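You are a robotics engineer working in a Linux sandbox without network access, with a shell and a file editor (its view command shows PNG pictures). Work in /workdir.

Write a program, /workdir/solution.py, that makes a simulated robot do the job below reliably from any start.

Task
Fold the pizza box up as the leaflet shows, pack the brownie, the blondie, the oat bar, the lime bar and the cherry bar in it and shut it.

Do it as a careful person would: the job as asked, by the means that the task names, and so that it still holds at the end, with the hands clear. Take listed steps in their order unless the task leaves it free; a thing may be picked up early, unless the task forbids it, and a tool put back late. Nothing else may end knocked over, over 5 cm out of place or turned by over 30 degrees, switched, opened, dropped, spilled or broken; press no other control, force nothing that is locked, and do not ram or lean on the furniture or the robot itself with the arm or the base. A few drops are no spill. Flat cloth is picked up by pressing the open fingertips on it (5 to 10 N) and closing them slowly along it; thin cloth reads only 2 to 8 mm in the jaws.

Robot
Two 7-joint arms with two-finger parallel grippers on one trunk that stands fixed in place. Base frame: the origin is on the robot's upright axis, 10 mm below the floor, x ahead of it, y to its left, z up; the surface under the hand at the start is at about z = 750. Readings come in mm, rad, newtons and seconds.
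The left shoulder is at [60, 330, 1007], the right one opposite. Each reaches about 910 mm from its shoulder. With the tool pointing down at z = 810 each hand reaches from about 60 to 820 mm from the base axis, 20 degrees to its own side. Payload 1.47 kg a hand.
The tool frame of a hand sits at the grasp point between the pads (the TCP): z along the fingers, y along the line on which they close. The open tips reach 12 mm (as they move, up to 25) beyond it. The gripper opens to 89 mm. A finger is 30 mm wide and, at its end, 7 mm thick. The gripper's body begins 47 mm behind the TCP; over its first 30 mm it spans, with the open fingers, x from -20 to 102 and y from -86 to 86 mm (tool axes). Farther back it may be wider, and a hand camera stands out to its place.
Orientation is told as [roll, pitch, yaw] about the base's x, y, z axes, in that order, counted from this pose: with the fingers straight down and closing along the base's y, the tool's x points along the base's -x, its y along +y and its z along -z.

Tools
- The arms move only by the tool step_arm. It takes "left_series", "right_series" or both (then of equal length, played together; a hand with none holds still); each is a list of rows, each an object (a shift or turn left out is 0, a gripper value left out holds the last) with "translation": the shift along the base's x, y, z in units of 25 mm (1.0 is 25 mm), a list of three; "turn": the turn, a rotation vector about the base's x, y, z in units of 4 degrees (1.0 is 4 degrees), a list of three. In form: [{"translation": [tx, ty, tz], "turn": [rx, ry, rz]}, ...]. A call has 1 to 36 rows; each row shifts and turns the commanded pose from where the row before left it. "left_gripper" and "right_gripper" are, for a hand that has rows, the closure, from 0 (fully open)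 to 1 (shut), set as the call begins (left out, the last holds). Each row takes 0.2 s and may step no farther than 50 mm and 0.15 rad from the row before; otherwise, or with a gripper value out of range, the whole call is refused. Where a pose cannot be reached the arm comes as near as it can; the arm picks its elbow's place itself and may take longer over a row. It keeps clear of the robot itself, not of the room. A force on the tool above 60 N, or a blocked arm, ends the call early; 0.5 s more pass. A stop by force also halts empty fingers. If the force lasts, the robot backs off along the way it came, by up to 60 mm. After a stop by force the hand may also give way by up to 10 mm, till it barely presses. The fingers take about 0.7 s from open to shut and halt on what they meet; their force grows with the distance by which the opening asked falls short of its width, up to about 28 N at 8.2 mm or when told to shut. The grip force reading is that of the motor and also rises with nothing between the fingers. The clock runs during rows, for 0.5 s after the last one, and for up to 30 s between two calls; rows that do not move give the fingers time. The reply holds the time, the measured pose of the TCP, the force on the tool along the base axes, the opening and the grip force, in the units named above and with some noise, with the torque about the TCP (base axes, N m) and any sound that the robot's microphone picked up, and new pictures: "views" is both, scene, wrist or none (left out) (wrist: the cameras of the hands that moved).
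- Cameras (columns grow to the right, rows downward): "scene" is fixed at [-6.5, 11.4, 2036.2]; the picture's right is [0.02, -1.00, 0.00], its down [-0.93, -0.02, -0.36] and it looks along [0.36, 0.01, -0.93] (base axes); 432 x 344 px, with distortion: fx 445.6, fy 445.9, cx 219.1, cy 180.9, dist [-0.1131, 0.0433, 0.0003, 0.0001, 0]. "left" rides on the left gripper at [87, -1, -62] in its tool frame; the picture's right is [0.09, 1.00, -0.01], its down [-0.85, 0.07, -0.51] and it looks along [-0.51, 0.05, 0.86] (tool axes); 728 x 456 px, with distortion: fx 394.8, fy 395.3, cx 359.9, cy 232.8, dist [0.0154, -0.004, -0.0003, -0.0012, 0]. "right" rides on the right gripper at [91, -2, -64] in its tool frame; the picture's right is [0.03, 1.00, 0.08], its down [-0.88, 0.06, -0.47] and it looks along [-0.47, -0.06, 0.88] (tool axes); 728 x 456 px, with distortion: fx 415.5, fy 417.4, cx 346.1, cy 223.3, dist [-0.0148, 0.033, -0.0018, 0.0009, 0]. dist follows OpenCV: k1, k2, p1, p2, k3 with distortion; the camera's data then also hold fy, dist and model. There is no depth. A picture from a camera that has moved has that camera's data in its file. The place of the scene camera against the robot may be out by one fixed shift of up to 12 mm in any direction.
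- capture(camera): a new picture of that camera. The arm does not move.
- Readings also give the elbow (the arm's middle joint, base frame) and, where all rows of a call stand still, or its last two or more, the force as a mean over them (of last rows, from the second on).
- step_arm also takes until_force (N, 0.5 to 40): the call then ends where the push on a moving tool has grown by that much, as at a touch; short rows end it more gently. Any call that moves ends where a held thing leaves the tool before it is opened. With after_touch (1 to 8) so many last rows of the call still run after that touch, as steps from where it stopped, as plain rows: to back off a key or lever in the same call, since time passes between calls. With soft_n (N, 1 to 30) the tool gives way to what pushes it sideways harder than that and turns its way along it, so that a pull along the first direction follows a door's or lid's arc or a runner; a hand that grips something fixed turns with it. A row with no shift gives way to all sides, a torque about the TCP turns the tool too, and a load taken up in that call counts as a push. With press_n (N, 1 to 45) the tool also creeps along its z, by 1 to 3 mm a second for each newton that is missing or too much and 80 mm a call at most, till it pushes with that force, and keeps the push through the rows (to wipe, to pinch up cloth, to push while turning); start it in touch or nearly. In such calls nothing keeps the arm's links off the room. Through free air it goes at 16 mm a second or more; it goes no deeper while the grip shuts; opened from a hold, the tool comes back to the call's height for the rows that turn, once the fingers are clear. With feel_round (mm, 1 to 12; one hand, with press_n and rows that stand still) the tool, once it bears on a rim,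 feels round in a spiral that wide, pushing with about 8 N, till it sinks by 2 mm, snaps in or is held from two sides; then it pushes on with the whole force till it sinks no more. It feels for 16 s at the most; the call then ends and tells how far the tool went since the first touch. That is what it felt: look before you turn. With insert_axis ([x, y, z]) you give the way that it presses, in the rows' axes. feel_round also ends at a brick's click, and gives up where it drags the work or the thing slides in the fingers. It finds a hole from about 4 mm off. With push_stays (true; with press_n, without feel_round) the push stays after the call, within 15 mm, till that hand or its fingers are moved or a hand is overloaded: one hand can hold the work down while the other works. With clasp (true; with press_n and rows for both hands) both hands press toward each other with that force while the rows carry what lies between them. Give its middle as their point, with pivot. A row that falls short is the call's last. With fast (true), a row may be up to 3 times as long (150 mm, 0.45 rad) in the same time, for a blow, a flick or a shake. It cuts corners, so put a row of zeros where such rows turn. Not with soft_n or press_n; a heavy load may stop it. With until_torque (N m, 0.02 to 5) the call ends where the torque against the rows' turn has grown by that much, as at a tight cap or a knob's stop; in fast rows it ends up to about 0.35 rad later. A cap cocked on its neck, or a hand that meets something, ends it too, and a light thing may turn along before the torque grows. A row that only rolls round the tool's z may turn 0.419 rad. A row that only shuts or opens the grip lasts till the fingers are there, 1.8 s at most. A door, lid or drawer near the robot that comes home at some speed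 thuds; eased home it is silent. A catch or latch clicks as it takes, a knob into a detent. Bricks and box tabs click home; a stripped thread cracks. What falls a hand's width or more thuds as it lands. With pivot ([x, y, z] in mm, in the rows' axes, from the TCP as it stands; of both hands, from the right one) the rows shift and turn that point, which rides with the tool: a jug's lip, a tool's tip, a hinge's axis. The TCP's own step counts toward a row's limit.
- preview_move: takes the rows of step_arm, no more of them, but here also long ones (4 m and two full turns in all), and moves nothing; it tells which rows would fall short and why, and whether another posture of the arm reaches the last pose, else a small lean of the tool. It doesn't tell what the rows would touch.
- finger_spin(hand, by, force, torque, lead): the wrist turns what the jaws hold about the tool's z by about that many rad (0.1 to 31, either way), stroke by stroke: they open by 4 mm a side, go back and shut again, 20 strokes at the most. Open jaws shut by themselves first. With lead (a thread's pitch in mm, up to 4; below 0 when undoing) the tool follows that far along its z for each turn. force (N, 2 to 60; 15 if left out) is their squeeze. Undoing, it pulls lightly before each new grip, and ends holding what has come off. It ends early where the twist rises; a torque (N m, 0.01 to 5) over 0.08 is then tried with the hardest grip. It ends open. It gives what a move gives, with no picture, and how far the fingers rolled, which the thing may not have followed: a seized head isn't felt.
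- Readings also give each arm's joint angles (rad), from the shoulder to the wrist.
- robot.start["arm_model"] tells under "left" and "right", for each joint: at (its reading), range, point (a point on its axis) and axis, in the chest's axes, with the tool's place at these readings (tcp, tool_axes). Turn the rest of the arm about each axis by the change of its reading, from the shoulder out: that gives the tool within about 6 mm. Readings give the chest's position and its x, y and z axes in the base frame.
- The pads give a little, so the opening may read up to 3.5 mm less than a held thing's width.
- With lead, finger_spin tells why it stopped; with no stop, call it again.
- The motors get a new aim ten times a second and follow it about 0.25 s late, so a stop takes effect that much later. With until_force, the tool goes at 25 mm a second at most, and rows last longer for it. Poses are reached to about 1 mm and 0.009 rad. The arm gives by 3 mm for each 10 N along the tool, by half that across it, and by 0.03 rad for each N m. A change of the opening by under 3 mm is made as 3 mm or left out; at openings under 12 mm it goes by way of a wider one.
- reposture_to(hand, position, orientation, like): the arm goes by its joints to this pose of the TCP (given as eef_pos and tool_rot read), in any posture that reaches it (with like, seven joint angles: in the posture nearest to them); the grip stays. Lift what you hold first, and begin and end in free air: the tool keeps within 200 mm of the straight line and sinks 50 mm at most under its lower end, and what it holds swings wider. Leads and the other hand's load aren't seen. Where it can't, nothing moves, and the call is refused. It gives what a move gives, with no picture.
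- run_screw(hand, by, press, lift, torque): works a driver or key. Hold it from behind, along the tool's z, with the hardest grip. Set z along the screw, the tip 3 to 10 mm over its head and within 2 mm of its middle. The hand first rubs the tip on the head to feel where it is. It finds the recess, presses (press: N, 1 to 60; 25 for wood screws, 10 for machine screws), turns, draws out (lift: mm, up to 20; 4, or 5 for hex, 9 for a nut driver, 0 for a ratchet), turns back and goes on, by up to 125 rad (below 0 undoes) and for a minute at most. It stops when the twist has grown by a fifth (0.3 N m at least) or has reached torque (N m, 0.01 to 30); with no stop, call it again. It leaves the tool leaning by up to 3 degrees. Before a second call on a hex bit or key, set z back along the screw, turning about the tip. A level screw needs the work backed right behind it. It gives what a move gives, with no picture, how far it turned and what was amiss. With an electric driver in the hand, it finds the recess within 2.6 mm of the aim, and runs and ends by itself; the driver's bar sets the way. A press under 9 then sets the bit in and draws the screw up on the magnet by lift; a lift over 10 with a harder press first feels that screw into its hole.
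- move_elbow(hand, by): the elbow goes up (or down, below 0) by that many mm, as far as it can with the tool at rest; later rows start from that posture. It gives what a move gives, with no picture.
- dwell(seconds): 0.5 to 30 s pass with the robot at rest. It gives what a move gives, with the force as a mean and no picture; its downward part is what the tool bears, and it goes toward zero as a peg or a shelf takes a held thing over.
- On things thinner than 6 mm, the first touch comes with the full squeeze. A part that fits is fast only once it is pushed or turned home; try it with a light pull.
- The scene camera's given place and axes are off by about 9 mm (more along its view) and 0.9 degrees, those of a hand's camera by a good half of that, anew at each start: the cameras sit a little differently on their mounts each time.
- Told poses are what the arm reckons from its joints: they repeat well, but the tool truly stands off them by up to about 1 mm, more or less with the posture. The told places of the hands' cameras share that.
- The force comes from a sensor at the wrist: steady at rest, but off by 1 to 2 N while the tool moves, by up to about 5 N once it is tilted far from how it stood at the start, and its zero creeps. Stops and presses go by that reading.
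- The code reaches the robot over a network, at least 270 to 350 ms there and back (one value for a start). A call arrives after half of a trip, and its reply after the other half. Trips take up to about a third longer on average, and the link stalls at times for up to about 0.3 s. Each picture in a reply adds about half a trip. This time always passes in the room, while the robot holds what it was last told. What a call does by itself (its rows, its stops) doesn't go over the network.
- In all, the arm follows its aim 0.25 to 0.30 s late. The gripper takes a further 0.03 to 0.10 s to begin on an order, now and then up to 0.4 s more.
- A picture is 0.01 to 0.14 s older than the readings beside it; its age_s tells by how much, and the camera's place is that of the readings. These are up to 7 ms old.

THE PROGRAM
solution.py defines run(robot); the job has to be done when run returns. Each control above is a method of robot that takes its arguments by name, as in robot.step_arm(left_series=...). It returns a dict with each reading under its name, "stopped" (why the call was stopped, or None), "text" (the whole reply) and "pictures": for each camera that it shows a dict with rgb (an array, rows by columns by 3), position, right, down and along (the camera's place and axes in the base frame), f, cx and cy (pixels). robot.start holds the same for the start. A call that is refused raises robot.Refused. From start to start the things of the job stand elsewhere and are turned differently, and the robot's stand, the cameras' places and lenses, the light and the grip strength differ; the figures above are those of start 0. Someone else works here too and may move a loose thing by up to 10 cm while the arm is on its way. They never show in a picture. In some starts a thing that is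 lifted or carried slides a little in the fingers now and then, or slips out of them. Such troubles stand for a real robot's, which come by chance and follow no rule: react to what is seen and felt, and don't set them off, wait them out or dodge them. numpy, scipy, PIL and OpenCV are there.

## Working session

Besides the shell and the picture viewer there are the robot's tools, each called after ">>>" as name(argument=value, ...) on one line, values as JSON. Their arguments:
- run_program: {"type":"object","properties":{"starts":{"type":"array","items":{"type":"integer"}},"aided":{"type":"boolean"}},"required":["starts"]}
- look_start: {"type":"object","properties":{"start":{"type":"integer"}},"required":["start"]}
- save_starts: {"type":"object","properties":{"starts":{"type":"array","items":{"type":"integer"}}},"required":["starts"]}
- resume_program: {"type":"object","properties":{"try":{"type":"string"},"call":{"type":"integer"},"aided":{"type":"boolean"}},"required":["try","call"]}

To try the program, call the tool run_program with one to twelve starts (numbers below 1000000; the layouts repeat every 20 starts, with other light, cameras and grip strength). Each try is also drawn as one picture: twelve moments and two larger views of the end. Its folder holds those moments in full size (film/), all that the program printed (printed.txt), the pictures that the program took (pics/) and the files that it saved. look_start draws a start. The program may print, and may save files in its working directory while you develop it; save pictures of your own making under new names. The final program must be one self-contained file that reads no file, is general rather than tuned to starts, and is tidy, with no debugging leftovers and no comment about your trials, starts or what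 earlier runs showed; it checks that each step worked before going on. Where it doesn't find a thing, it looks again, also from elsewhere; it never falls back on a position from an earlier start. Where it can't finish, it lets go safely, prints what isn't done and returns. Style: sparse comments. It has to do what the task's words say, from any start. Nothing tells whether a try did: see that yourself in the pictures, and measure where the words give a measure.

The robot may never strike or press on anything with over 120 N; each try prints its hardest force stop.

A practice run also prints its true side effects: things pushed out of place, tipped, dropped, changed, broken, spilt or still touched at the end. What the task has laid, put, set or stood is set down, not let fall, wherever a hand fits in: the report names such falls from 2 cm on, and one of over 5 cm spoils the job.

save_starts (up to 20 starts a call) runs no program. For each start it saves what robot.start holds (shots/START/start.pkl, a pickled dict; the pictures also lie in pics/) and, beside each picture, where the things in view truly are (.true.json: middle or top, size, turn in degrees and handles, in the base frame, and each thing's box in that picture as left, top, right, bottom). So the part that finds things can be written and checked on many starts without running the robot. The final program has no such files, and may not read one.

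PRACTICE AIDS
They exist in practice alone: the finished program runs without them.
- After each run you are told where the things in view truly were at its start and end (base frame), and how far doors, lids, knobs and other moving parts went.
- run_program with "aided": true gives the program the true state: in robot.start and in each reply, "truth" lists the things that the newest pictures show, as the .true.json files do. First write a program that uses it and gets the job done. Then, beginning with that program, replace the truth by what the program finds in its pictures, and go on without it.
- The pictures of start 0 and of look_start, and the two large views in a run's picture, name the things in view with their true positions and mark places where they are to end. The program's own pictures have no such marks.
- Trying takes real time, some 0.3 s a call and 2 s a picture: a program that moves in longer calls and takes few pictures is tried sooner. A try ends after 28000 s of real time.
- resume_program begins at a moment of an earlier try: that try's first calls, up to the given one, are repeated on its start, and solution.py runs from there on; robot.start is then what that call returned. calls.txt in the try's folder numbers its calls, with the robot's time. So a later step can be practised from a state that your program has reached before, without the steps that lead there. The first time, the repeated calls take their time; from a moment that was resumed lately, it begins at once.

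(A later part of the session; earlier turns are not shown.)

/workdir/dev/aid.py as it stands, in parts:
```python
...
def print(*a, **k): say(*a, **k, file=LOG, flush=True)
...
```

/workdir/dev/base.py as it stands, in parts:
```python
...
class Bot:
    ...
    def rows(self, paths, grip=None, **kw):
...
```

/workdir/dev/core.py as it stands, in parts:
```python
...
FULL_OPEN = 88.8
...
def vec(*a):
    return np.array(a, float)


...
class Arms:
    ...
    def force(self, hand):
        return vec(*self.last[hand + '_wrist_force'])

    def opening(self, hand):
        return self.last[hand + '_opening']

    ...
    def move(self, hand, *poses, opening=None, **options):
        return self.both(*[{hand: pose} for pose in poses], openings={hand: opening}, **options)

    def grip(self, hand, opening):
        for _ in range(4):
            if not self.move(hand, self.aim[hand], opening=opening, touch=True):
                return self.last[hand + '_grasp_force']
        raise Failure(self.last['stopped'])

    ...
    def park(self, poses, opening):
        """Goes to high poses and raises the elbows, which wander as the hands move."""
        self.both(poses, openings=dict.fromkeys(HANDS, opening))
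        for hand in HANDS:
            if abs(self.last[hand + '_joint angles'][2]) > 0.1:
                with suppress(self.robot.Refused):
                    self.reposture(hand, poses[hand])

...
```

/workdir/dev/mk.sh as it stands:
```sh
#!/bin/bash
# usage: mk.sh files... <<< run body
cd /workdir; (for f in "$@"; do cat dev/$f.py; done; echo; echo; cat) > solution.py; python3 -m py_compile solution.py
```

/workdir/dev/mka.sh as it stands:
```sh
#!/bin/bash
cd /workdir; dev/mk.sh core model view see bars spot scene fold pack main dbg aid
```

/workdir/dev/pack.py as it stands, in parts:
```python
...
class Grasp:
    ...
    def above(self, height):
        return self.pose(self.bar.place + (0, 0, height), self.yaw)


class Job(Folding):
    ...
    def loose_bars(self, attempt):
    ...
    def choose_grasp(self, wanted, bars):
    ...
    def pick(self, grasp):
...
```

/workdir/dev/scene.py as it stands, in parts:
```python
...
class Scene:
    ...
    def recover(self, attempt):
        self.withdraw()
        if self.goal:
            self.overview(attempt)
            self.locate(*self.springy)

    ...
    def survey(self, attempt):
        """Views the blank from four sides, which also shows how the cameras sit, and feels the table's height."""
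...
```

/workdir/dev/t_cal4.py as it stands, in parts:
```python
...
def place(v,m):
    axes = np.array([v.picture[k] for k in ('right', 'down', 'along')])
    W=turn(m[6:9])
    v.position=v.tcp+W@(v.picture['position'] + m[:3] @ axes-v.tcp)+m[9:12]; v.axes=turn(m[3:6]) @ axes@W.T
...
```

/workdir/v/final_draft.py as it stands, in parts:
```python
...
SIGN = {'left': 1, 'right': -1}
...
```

```bash
cd /workdir; cat dev/core.py > solution.py && cat >> solution.py <<'EOF'


def run(robot):
    a, h, w = Arms(robot), 'left', 41
    def show(r): print(r.get('time_s'), r.get('left_opening'), r.get('left_grasp_force'), r.get('left_wrist_force'), r.get('left_eef_pos'), r.get('stopped') or '')
    show(a.last)
    a.move(h, a.aim[h], opening=37.5, touch=True); show(a.last)
    print([l for l in a.last['text'].split('\n') if not l.startswith(('left_', 'right_', 'chest'))])
    for i in range(3): show(robot.capture(camera='left'))
    for i in range(2):
        a.move(h, a.aim[h], touch=True); show(a.last)
    a.grip(h, w + 12); robot.capture(camera='left')
    a.move(h, a.aim[h] + (0, 0, 80, 0, 0, 0))
EOF
```

```text
(no output)
```

>>> resume_program(try="137_start130", call=488)

```text
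start 130: the program ran to its end; ended at 1034 s after 9 calls; force stops 0; side effects: cherry bar broken; picture: runs/147_start130/film.png
truly, at the start (base frame, mm): pizza box middle [452.0, 169.0, 745.0], turned -22.0 degrees; brownie middle [708.0, -21.0, 766.0], turned 16.0 degrees; pizza box inside top [452.0, 171.0, 747.0], turned -22.0 degrees; blondie middle [700.0, -113.0, 767.0], turned 23.0 degrees; oat bar middle [707.0, 160.0, 767.0], turned 1.0 degrees; lime bar middle [691.0, -182.0, 767.0], turned -70.0 degrees; cherry bar middle [689.0, 66.0, 767.0], turned -95.0 degrees; juicer base middle [601.0, -645.0, 801.0], turned -90.0 degrees; drip dish middle [412.0, -579.0, 752.0], turned -35.0 degrees; juice beaker middle [453.0, -803.0, 777.0], turned -88.0 degrees; pizza box left side middle [349.0, 210.0, 745.0], turned to 0.0 degrees (shut 90.0, open 0.0); pizza box left front ear middle [306.0, 101.0, 745.0], turned to -0.0 degrees (shut 90.0, open 0.0); pizza box front wall middle [409.0, 62.0, 745.0], turned to -0.0 degrees (shut 90.0, open 0.0); pizza box wall top middle [399.0, 36.0, 745.0], turned to -0.0 degrees (shut 90.0, open 0.0); spindle block middle [612.0, -811.0, 758.0], turned -61.0 degrees; pizza box inner wall middle [389.0, 11.0, 745.0], turned to 0.0 degrees (shut 90.0, open 0.0)
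truly, at the end (base frame, mm): pizza box middle [452.0, 13.0, 745.0], turned 10.0 degrees; brownie middle [703.0, -76.0, 766.0], turned 15.0 degrees; pizza box inside top [452.0, 14.0, 747.0], turned 10.0 degrees; blondie middle [481.0, 23.0, 757.0], turned -81.0 degrees; oat bar middle [428.0, -38.0, 757.0], turned 10.0 degrees; lime bar middle [420.0, 12.0, 758.0], turned -80.0 degrees; cherry bar middle [688.0, 65.0, 767.0], turned -96.0 degrees; marble slab middle [698.0, -13.0, 750.0], turned 91.0 degrees; box leaflet middle [860.0, 89.0, 876.0], turned -86.0 degrees; pizza box right side middle [537.0, 27.0, 769.0], turned to 91.3 degrees (shut 90.0, open 0.0); pizza box right back ear middle [496.0, 107.0, 769.0], turned to 95.3 degrees (shut 90.0, open 0.0); pizza box wall top middle [467.0, -75.0, 793.0], turned to 93.8 degrees (shut 90.0, open 0.0); pizza box right lid wing middle [492.0, 244.0, 793.0], turned to 100.3 degrees (shut 90.0, open 0.0); pizza box inner wall middle [466.0, -71.0, 769.0], turned to 85.3 degrees (shut 90.0, open 0.0); pizza box front wall middle [467.0, -78.0, 769.0], turned to 89.4 degrees (shut 90.0, open 0.0); pizza box back wall middle [432.0, 126.0, 749.0], turned to 10.1 degrees (shut 90.0, open 0.0)
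truly, parts that move: pizza box left side turns from 90 (shut) to 0 (open) degrees: 0 at the start, 0 to 0 on the way, 0 at the end; pizza box left front ear turns from 90 (shut) to 0 (open) degrees: -0 at the start, -0 to -0 on the way, -0 at the end; pizza box front wall turns from 90 (shut) to 0 (open) degrees: -0 at the start, -0 to 89.4 on the way, 89.4 at the end; pizza box wall top turns from 90 (shut) to 0 (open) degrees: -0 at the start, -0 to 93.8 on the way, 93.8 at the end; pizza box inner wall turns from 90 (shut) to 0 (open) degrees: 0 at the start, 0 to 85.3 on the way, 85.3 at the end; pizza box right side turns from 90 (shut) to 0 (open) degrees: 91.3 at the start, 91.3 to 91.3 on the way, 91.3 at the end; pizza box right back ear turns from 90 (shut) to 0 (open) degrees: 95.3 at the start, 95.3 to 95.3 on the way, 95.3 at the end; pizza box back wall turns from 90 (shut) to 0 (open) degrees: 10.1 at the start, 10.1 to 10.1 on the way, 10.1 at the end
1025.3 56.0 0.0 [0.0, -0.1, 0.4] [688.8, 64.7, 782.8] 
1027.2 38.9 11.6 [0.0, 0.1, 2.3] [688.4, 64.3, 783.2] 
['time_s: 1027.2', "left joints allow a turn about the tool's z of: [2.094, -4.712]"]
None None None None None 
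None None None None None 
None None None None None 
1029.6 37.7 0.1 [0.0, 0.4, 0.3] [688.2, 64.4, 782.2] stopped in row 1 (left hand): the held thing left the tool; the commanded pose is now the measured one
1030.6 37.7 0.1 [0.0, 0.3, 0.2] [688.2, 64.4, 782.1]
```

```bash
cd /workdir && cat dev/core.py > solution.py && cat >> solution.py <<'EOF'


def run(robot):
    a, h, w = Arms(robot), 'left', 41
    for d in (6, 5.5, 5, 4.5, 4, 3.7, 3.5, 3.2, 3, 2.7, 2.4, 2):
        s = '%g:' % d
        for i in range(3):
            t0 = a.last['time_s']; stop = a.move(h, a.aim[h], opening=w - d, touch=True)
            s += ' %.1fs %.1f/%.1f z%.1f%s' % (a.last['time_s'] - t0, w - a.opening(h), a.last['left_grasp_force'], a.force(h)[2], '*' * stop)
        f = a.last['left_grasp_force']
        a.grip(h, 56)
        print(s)
        if f < .3: break
    a.move(h, a.aim[h] + (0, 0, 80, 0, 0, 0))
EOF
```

```text
(no output)
```

>>> resume_program(try="137_start130", call=488)

```text
start 130: the program ran to its end; ended at 1085 s after 49 calls; force stops 0; side effects: none; picture: runs/148_start130/film.png
truly, at the start (base frame, mm): pizza box middle [452.0, 169.0, 745.0], turned -22.0 degrees; brownie middle [708.0, -21.0, 766.0], turned 16.0 degrees; pizza box inside top [452.0, 171.0, 747.0], turned -22.0 degrees; blondie middle [700.0, -113.0, 767.0], turned 23.0 degrees; oat bar middle [707.0, 160.0, 767.0], turned 1.0 degrees; lime bar middle [691.0, -182.0, 767.0], turned -70.0 degrees; cherry bar middle [689.0, 66.0, 767.0], turned -95.0 degrees; juicer base middle [601.0, -645.0, 801.0], turned -90.0 degrees; drip dish middle [412.0, -579.0, 752.0], turned -35.0 degrees; juice beaker middle [453.0, -803.0, 777.0], turned -88.0 degrees; pizza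 box left side middle [349.0, 210.0, 745.0], turned to 0.0 degrees (shut 90.0, open 0.0); pizza box left front ear middle [306.0, 101.0, 745.0], turned to -0.0 degrees (shut 90.0, open 0.0); pizza box front wall middle [409.0, 62.0, 745.0], turned to -0.0 degrees (shut 90.0, open 0.0); pizza box wall top middle [399.0, 36.0, 745.0], turned to -0.0 degrees (shut 90.0, open 0.0); spindle block middle [612.0, -811.0, 758.0], turned -61.0 degrees; pizza box inner wall middle [389.0, 11.0, 745.0], turned to 0.0 degrees (shut 90.0, open 0.0)
truly, at the end (base frame, mm): pizza box middle [452.0, 13.0, 745.0], turned 10.0 degrees; brownie middle [703.0, -76.0, 766.0], turned 15.0 degrees; pizza box inside top [452.0, 14.0, 747.0], turned 10.0 degrees; blondie middle [481.0, 23.0, 757.0], turned -81.0 degrees; oat bar middle [428.0, -38.0, 757.0], turned 10.0 degrees; lime bar middle [420.0, 12.0, 758.0], turned -80.0 degrees; cherry bar middle [689.0, 65.0, 767.0], turned -96.0 degrees; marble slab middle [698.0, -13.0, 750.0], turned 91.0 degrees; box leaflet middle [860.0, 89.0, 876.0], turned -86.0 degrees; pizza box right side middle [537.0, 27.0, 769.0], turned to 91.3 degrees (shut 90.0, open 0.0); pizza box right back ear middle [496.0, 107.0, 769.0], turned to 95.3 degrees (shut 90.0, open 0.0); pizza box wall top middle [467.0, -75.0, 793.0], turned to 93.8 degrees (shut 90.0, open 0.0); pizza box right lid wing middle [492.0, 244.0, 793.0], turned to 100.3 degrees (shut 90.0, open 0.0); pizza box inner wall middle [466.0, -71.0, 769.0], turned to 85.3 degrees (shut 90.0, open 0.0); pizza box front wall middle [467.0, -78.0, 769.0], turned to 89.4 degrees (shut 90.0, open 0.0); pizza box back wall middle [432.0, 126.0, 749.0], turned to 10.1 degrees (shut 90.0, open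 0.0)
truly, parts that move: pizza box left side turns from 90 (shut) to 0 (open) degrees: 0 at the start, 0 to 0 on the way, 0 at the end; pizza box left front ear turns from 90 (shut) to 0 (open) degrees: -0 at the start, -0 to -0 on the way, -0 at the end; pizza box front wall turns from 90 (shut) to 0 (open) degrees: -0 at the start, -0 to 89.4 on the way, 89.4 at the end; pizza box wall top turns from 90 (shut) to 0 (open) degrees: -0 at the start, -0 to 93.8 on the way, 93.8 at the end; pizza box inner wall turns from 90 (shut) to 0 (open) degrees: 0 at the start, 0 to 85.3 on the way, 85.3 at the end; pizza box right side turns from 90 (shut) to 0 (open) degrees: 91.3 at the start, 91.3 to 91.3 on the way, 91.3 at the end; pizza box right back ear turns from 90 (shut) to 0 (open) degrees: 95.3 at the start, 95.3 to 95.3 on the way, 95.3 at the end; pizza box back wall turns from 90 (shut) to 0 (open) degrees: 10.1 at the start, 10.1 to 10.1 on the way, 10.1 at the end
6: 1.3s 3.0/7.9 z1.0 1.1s 3.0/7.6 z1.5 1.1s 3.0/7.5 z1.4
5.5: 2.0s 3.0/7.8 z0.5 1.1s 3.0/7.2 z0.4 1.1s 3.0/7.1 z0.4
5: 1.5s 2.7/6.2 z0.9 1.1s 2.7/6.2 z1.1 1.0s 2.7/5.9 z1.1
4.5: 1.3s 2.1/4.1 z0.8 1.1s 2.1/4.1 z1.1 1.0s 2.1/4.2 z1.1
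4: 1.3s 2.1/3.1 z1.0 1.1s 2.1/3.5 z1.0 1.1s 2.1/3.4 z1.0
3.7: 1.8s 2.1/4.6 z0.7 1.1s 2.1/4.8 z0.6 1.1s 2.1/4.8 z0.6
3.5: 1.3s 2.1/3.7 z1.0 1.2s 2.1/3.4 z1.4 1.1s 2.1/3.9 z1.4
3.2: 1.5s 1.9/2.7 z0.9 1.0s 1.9/3.3 z1.0 1.1s 1.9/4.0 z1.1
3: 1.3s 1.9/3.1 z0.7 1.1s 1.9/2.6 z0.8 1.1s 1.9/2.6 z0.8
2.7: 1.3s 1.9/2.7 z0.9 1.1s 1.9/3.0 z1.1 1.1s 1.9/2.2 z1.4
2.4: 1.3s 3.3/20.1 z0.3 0.8s 1.9/0.6 z0.0* 1.1s 2.1/1.0 z-0.1
2: 1.3s 1.9/1.3 z0.2 1.1s 1.9/1.7 z0.1 1.0s 1.9/1.1 z0.1
```

```bash
cd /workdir && ls -d runs/10[34]*; cat runs/103*/log.txt runs/104*/log.txt | cut -c1-700 | tail -20; tail -22 runs/104*/solution.py; grep -h grip runs/102_start11/log.txt | sed 's/ *L[0-9].*//' | cut -c1-300; head -3 runs/104*/calls.txt; tail -3 runs/104*/calls.txt
```

```text
runs/103_start11
runs/103_start12
runs/103_start21
runs/104_start11
runs/104_start12
-4 -4.3/1.8 -4.3/1.5 -4.3/1.5
0 -0.6/0.0 -0.6/0.0 -0.6/0.0
-5 -4.7/1.7 -4.7/2.3 -4.7/2.2
-1 -0.6/0.2 -0.6/0.1 -0.6/0.1
-2 -0.6/0.2 -0.6/0.1 -0.6/0.1
2 2.7/0.1 2.7/0.1 2.7/0.1
-3 -3.6/1.1 -3.6/0.6 -3.6/1.2
1 1.2/0.0 1.2/0.0 1.2/0.0
-4 -4.3/2.2 -4.3/1.4 -4.3/1.5
0 0.5/0.0 0.5/0.1 0.5/0.0
-5 -4.7/1.4 -4.7/1.8 -4.7/2.0
-1 -0.6/0.1 -0.6/0.3 -0.6/0.4
{'name': 'brownie', 'centre': [575.0, 9.0, 763.0], 'size': [45.0, 45.0, 23.0], 'yaw': -156.0, 'tilt': 0, 'foot_top_z': [751.0, 774.0]}
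  L4 t=60 ok 0.98 moved 0.8 err [ 1.1 -0.1] 0.0 
  hover [ 176.4 -194.2   12. ] q 0.85 ('brownie', array([-0.3,  0.8]), 0, array([-2.9, -1.5]))
0 0.2/0.7 0.2/0.4 0.2/0.8
-3.2 -2.2/1.3 -2.2/1.4 -2.2/1.2
-6.4 -4.9/3.4 -4.9/3.6 -4.9/3.4
-9.6 -7.4/6.5 -7.4/6.5 -7.4/6.5
{'name': 'brownie', 'centre': [580.0, 125.0, 757.0], 'size': [45.0, 45.0, 22.0], 'yaw': 120.0, 'tilt': 0, 'foot_top_z': [746.0, 768.0]}
   grip 0.5 17.4   grip -1.0 16.8
   grip 0.5 16.9   grip -1.2 17.2   grip -2.1 17.1
   grip 0.5 16.9
   grip 0.5 16.5   grip -1.3 16.3   grip -2.0 16.6
   grip 0.5 16.7   grip -1.3 16.8   grip -2.7 17.2   grip -3.7 16.4   grip -4.8 17.5   grip -6.2 16.8   grip -7.0 16.4
==> runs/104_start11/calls.txt <==
1 1.8 s reposture_to
2 3.7 s reposture_to
3 5.4 s step_arm

==> runs/104_start12/calls.txt <==
1 2.1 s reposture_to
2 4.0 s reposture_to
3 5.9 s step_armtail: option used in invalid context -- 2
tail: option used in invalid context -- 3
```

```bash
cd /workdir && cat dev/core.py > solution.py && cat >> solution.py <<'EOF'


def run(robot):
    a, h, w = Arms(robot), 'left', 41
    rng = np.random.default_rng(1); s = ''
    for i in range(110):
        d = rng.uniform(4.6, 6.2) if i < 70 else rng.uniform(3.6, 4.6)
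        a.grip(h, rng.uniform(50, 58))
        f = a.grip(h, w - d); o = w - a.opening(h)
        s += '%.1f:%.1f ' % (d, f)
        if abs(f - 2.7 * (d - o)) > 2.5 or f < 1.5:
            print('EVENT', i, d, o, f, a.grip(h, w - d), w - a.opening(h)); break
    print(s)
    a.grip(h, 56)
    a.move(h, a.aim[h] + (0, 0, 80, 0, 0, 0))
EOF
```

```text
(no output)
```

>>> resume_program(try="137_start130", call=488)

```text
start 130: the program ran to its end; ended at 1083 s after 41 calls; force stops 0; side effects: none; picture: runs/149_start130/film.png
truly, at the start (base frame, mm): pizza box middle [452.0, 169.0, 745.0], turned -22.0 degrees; brownie middle [708.0, -21.0, 766.0], turned 16.0 degrees; pizza box inside top [452.0, 171.0, 747.0], turned -22.0 degrees; blondie middle [700.0, -113.0, 767.0], turned 23.0 degrees; oat bar middle [707.0, 160.0, 767.0], turned 1.0 degrees; lime bar middle [691.0, -182.0, 767.0], turned -70.0 degrees; cherry bar middle [689.0, 66.0, 767.0], turned -95.0 degrees; juicer base middle [601.0, -645.0, 801.0], turned -90.0 degrees; drip dish middle [412.0, -579.0, 752.0], turned -35.0 degrees; juice beaker middle [453.0, -803.0, 777.0], turned -88.0 degrees; pizza box left side middle [349.0, 210.0, 745.0], turned to 0.0 degrees (shut 90.0, open 0.0); pizza box left front ear middle [306.0, 101.0, 745.0], turned to -0.0 degrees (shut 90.0, open 0.0); pizza box front wall middle [409.0, 62.0, 745.0], turned to -0.0 degrees (shut 90.0, open 0.0); pizza box wall top middle [399.0, 36.0, 745.0], turned to -0.0 degrees (shut 90.0, open 0.0); spindle block middle [612.0, -811.0, 758.0], turned -61.0 degrees; pizza box inner wall middle [389.0, 11.0, 745.0], turned to 0.0 degrees (shut 90.0, open 0.0)
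truly, at the end (base frame, mm): pizza box middle [452.0, 13.0, 745.0], turned 10.0 degrees; brownie middle [703.0, -76.0, 766.0], turned 15.0 degrees; pizza box inside top [452.0, 14.0, 747.0], turned 10.0 degrees; blondie middle [481.0, 23.0, 757.0], turned -81.0 degrees; oat bar middle [428.0, -38.0, 757.0], turned 10.0 degrees; lime bar middle [420.0, 12.0, 758.0], turned -80.0 degrees; cherry bar middle [688.0, 65.0, 767.0], turned -96.0 degrees; marble slab middle [698.0, -13.0, 750.0], turned 91.0 degrees; box leaflet middle [860.0, 89.0, 876.0], turned -86.0 degrees; pizza box right side middle [537.0, 27.0, 769.0], turned to 91.3 degrees (shut 90.0, open 0.0); pizza box right back ear middle [496.0, 107.0, 769.0], turned to 95.3 degrees (shut 90.0, open 0.0); pizza box wall top middle [467.0, -75.0, 793.0], turned to 93.8 degrees (shut 90.0, open 0.0); pizza box right lid wing middle [492.0, 244.0, 793.0], turned to 100.3 degrees (shut 90.0, open 0.0); pizza box inner wall middle [466.0, -71.0, 769.0], turned to 85.3 degrees (shut 90.0, open 0.0); pizza box front wall middle [467.0, -78.0, 769.0], turned to 89.4 degrees (shut 90.0, open 0.0); pizza box back wall middle [432.0, 126.0, 749.0], turned to 10.1 degrees (shut 90.0, open 0.0)
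truly, parts that move: pizza box left side turns from 90 (shut) to 0 (open) degrees: 0 at the start, 0 to 0 on the way, 0 at the end; pizza box left front ear turns from 90 (shut) to 0 (open) degrees: -0 at the start, -0 to -0 on the way, -0 at the end; pizza box front wall turns from 90 (shut) to 0 (open) degrees: -0 at the start, -0 to 89.4 on the way, 89.4 at the end; pizza box wall top turns from 90 (shut) to 0 (open) degrees: -0 at the start, -0 to 93.8 on the way, 93.8 at the end; pizza box inner wall turns from 90 (shut) to 0 (open) degrees: 0 at the start, 0 to 85.3 on the way, 85.3 at the end; pizza box right side turns from 90 (shut) to 0 (open) degrees: 91.3 at the start, 91.3 to 91.3 on the way, 91.3 at the end; pizza box right back ear turns from 90 (shut) to 0 (open) degrees: 95.3 at the start, 95.3 to 95.3 on the way, 95.3 at the end; pizza box back wall turns from 90 (shut) to 0 (open) degrees: 10.1 at the start, 10.1 to 10.1 on the way, 10.1 at the end
EVENT 18 4.663348602662724 2.1000000000000014 4.2 4.6 2.1000000000000014
5.4:7.1 4.8:6.5 5.1:6.0 5.9:7.0 5.5:7.6 5.8:7.1 5.1:6.7 5.1:5.8 4.8:5.7 4.9:5.8 5.8:6.7 5.4:5.9 6.1:7.8 5.5:6.1 4.9:6.0 5.4:6.6 5.6:7.6 5.6:7.5 4.7:4.2
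```

```bash
cd /workdir && sed -i 's/if abs(f - 2.7 \* (d - o)) > 2.5 or f < 1.5:/if f > 10.5 or f < 1.5 or o > d - .7:/; s/default_rng(1)/default_rng(2)/; s/rng.uniform(3.6, 4.6)/4.6 - (i - 70) * .05/' solution.py && tail -15 solution.py
```

```text
def run(robot):
    a, h, w = Arms(robot), 'left', 41
    rng = np.random.default_rng(2); s = ''
    for i in range(110):
        d = rng.uniform(4.6, 6.2) if i < 70 else 4.6 - (i - 70) * .05
        a.grip(h, rng.uniform(50, 58))
        f = a.grip(h, w - d); o = w - a.opening(h)
        s += '%.1f:%.1f ' % (d, f)
        if f > 10.5 or f < 1.5 or o > d - .7:
            print('EVENT', i, d, o, f, a.grip(h, w - d), w - a.opening(h)); break
    print(s)
    a.grip(h, 56)
    a.move(h, a.aim[h] + (0, 0, 80, 0, 0, 0))
```

>>> resume_program(try="137_start130", call=488)

```text
start 130: the program ran to its end; ended at 1282 s after 186 calls; force stops 0; side effects: cherry bar broken; picture: runs/150_start130/film.png
truly, at the start (base frame, mm): pizza box middle [452.0, 169.0, 745.0], turned -22.0 degrees; brownie middle [708.0, -21.0, 766.0], turned 16.0 degrees; pizza box inside top [452.0, 171.0, 747.0], turned -22.0 degrees; blondie middle [700.0, -113.0, 767.0], turned 23.0 degrees; oat bar middle [707.0, 160.0, 767.0], turned 1.0 degrees; lime bar middle [691.0, -182.0, 767.0], turned -70.0 degrees; cherry bar middle [689.0, 66.0, 767.0], turned -95.0 degrees; juicer base middle [601.0, -645.0, 801.0], turned -90.0 degrees; drip dish middle [412.0, -579.0, 752.0], turned -35.0 degrees; juice beaker middle [453.0, -803.0, 777.0], turned -88.0 degrees; pizza box left side middle [349.0, 210.0, 745.0], turned to 0.0 degrees (shut 90.0, open 0.0); pizza box left front ear middle [306.0, 101.0, 745.0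], turned to -0.0 degrees (shut 90.0, open 0.0); pizza box front wall middle [409.0, 62.0, 745.0], turned to -0.0 degrees (shut 90.0, open 0.0); pizza box wall top middle [399.0, 36.0, 745.0], turned to -0.0 degrees (shut 90.0, open 0.0); spindle block middle [612.0, -811.0, 758.0], turned -61.0 degrees; pizza box inner wall middle [389.0, 11.0, 745.0], turned to 0.0 degrees (shut 90.0, open 0.0)
truly, at the end (base frame, mm): pizza box middle [452.0, 13.0, 745.0], turned 10.0 degrees; brownie middle [703.0, -76.0, 766.0], turned 15.0 degrees; pizza box inside top [452.0, 14.0, 747.0], turned 10.0 degrees; blondie middle [481.0, 23.0, 757.0], turned -81.0 degrees; oat bar middle [428.0, -38.0, 757.0], turned 10.0 degrees; lime bar middle [420.0, 12.0, 758.0], turned -80.0 degrees; cherry bar middle [689.0, 63.0, 767.0], turned -96.0 degrees; marble slab middle [698.0, -13.0, 750.0], turned 91.0 degrees; box leaflet middle [860.0, 89.0, 876.0], turned -86.0 degrees; pizza box right side middle [537.0, 27.0, 769.0], turned to 91.3 degrees (shut 90.0, open 0.0); pizza box right back ear middle [496.0, 107.0, 769.0], turned to 95.3 degrees (shut 90.0, open 0.0); pizza box wall top middle [467.0, -75.0, 793.0], turned to 93.8 degrees (shut 90.0, open 0.0); pizza box right lid wing middle [492.0, 244.0, 793.0], turned to 100.3 degrees (shut 90.0, open 0.0); pizza box inner wall middle [466.0, -71.0, 769.0], turned to 85.3 degrees (shut 90.0, open 0.0); pizza box front wall middle [467.0, -78.0, 769.0], turned to 89.4 degrees (shut 90.0, open 0.0); pizza box back wall middle [432.0, 126.0, 749.0], turned to 10.1 degrees (shut 90.0, open 0.0)
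truly, parts that move: pizza box left side turns from 90 (shut) to 0 (open) degrees: 0 at the start, 0 to 0 on the way, 0 at the end; pizza box left front ear turns from 90 (shut) to 0 (open) degrees: -0 at the start, -0 to -0 on the way, -0 at the end; pizza box front wall turns from 90 (shut) to 0 (open) degrees: -0 at the start, -0 to 89.4 on the way, 89.4 at the end; pizza box wall top turns from 90 (shut) to 0 (open) degrees: -0 at the start, -0 to 93.8 on the way, 93.8 at the end; pizza box inner wall turns from 90 (shut) to 0 (open) degrees: 0 at the start, 0 to 85.3 on the way, 85.3 at the end; pizza box right side turns from 90 (shut) to 0 (open) degrees: 91.3 at the start, 91.3 to 91.3 on the way, 91.3 at the end; pizza box right back ear turns from 90 (shut) to 0 (open) degrees: 95.3 at the start, 95.3 to 95.3 on the way, 95.3 at the end; pizza box back wall turns from 90 (shut) to 0 (open) degrees: 10.1 at the start, 10.1 to 10.1 on the way, 10.1 at the end
EVENT 90 3.5999999999999996 7.899999999999999 13.2 0.1 3.299999999999997
5.0:6.0 5.9:7.4 5.6:7.2 4.9:4.9 5.0:5.6 5.5:6.9 5.3:5.8 5.3:7.1 6.1:8.5 5.2:6.1 5.2:6.1 6.0:7.3 5.1:6.5 5.4:7.4 4.8:4.5 4.9:4.8 5.7:6.9 5.6:7.7 5.4:6.2 6.0:7.7 6.0:8.0 5.9:7.3 5.7:7.3 5.4:6.5 4.8:5.7 5.7:7.6 6.0:7.7 5.2:6.1 5.5:7.5 5.3:6.4 4.9:6.1 5.6:7.5 4.6:4.6 4.8:4.9 5.4:7.0 5.4:7.0 5.8:7.4 5.6:7.1 6.1:8.0 5.7:7.6 4.7:4.2 6.1:9.4 4.6:5.4 4.6:4.9 4.8:5.4 6.2:8.2 5.1:6.6 5.2:5.7 5.4:6.9 4.8:4.4 5.3:6.9 5.6:7.2 6.1:7.7 4.7:5.0 5.5:6.8 4.7:4.0 5.3:6.4 6.0:7.8 5.9:7.1 6.2:7.8 4.7:4.7 5.6:7.0 5.3:5.9 5.9:7.5 5.9:7.2 6.2:7.4 6.1:8.4 6.0:7.3 5.7:7.4 5.5:5.9 4.6:4.5 4.5:5.0 4.5:5.2 4.4:4.0 4.4:4.7 4.3:6.2 4.3:3.9 4.2:5.4 4.2:4.2 4.1:4.1 4.1:3.4 4.0:5.1 4.0:3.2 3.9:5.2 3.9:4.2 3.8:3.1 3.8:4.2 3.7:3.7 3.7:3.2 3.6:3.3 3.6:13.2
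```

```bash
cd /workdir
cat > dev/t_band.txt <<'EOF'
class Lab(Dev):
    def squeeze(self, g):
        a, h = self.arms, g.hand
        t = min([t for n, t in self.T.items() if n.endswith(('bar', 'ie'))], key=lambda t: np.linalg.norm(g.bar.place[:2] - t['centre'][:2]))
        w = t['size'][0]; soft = t['name'] == 'brownie'; rows = []
        for d in (np.arange(11, 3, -.3) if soft else np.arange(7, 1.4, -.22)):
            f = a.grip(h, w - d); o = w - a.opening(h); f2 = f
            odd = rows and (f > rows[-1][3] + 3.5 or o > d + .7 or f < rows[-1][3] * .3)
            if odd: a.grip(h, w - d); f2 = a.grip(h, w - d)
            rows.append((d, o, f, f2))
            a.grip(h, g.opening + np.random.uniform(-2, 1))
            if f2 < .4: break
        OUT.append((t['name'], h, w, g.bar.size[0], rows))
        a.move(h, g.above(40), g.above(150))
OUT = []
def run(robot):
    j = Lab(robot); j.survey(0)
    bars = j.loose_bars(0)
    for b in bars:
        g = j.choose_grasp([b], bars)
        try:
            if g: j.pick(g)
        except Failure as e: say(str(e)[:60]); j.recover(1)
        j.arms.park({hand: vec(430, 210 * s, 1070, 9, 0, 0) for hand, s in SIGN.items()}, FULL_OPEN)
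    pickle.dump(OUT, open('band.pkl', 'wb')); pickle.dump(REC, open('rec.pkl', 'wb'))
EOF
cat dev/t_band.txt | dev/mka.sh
```

```text
(no output)
```

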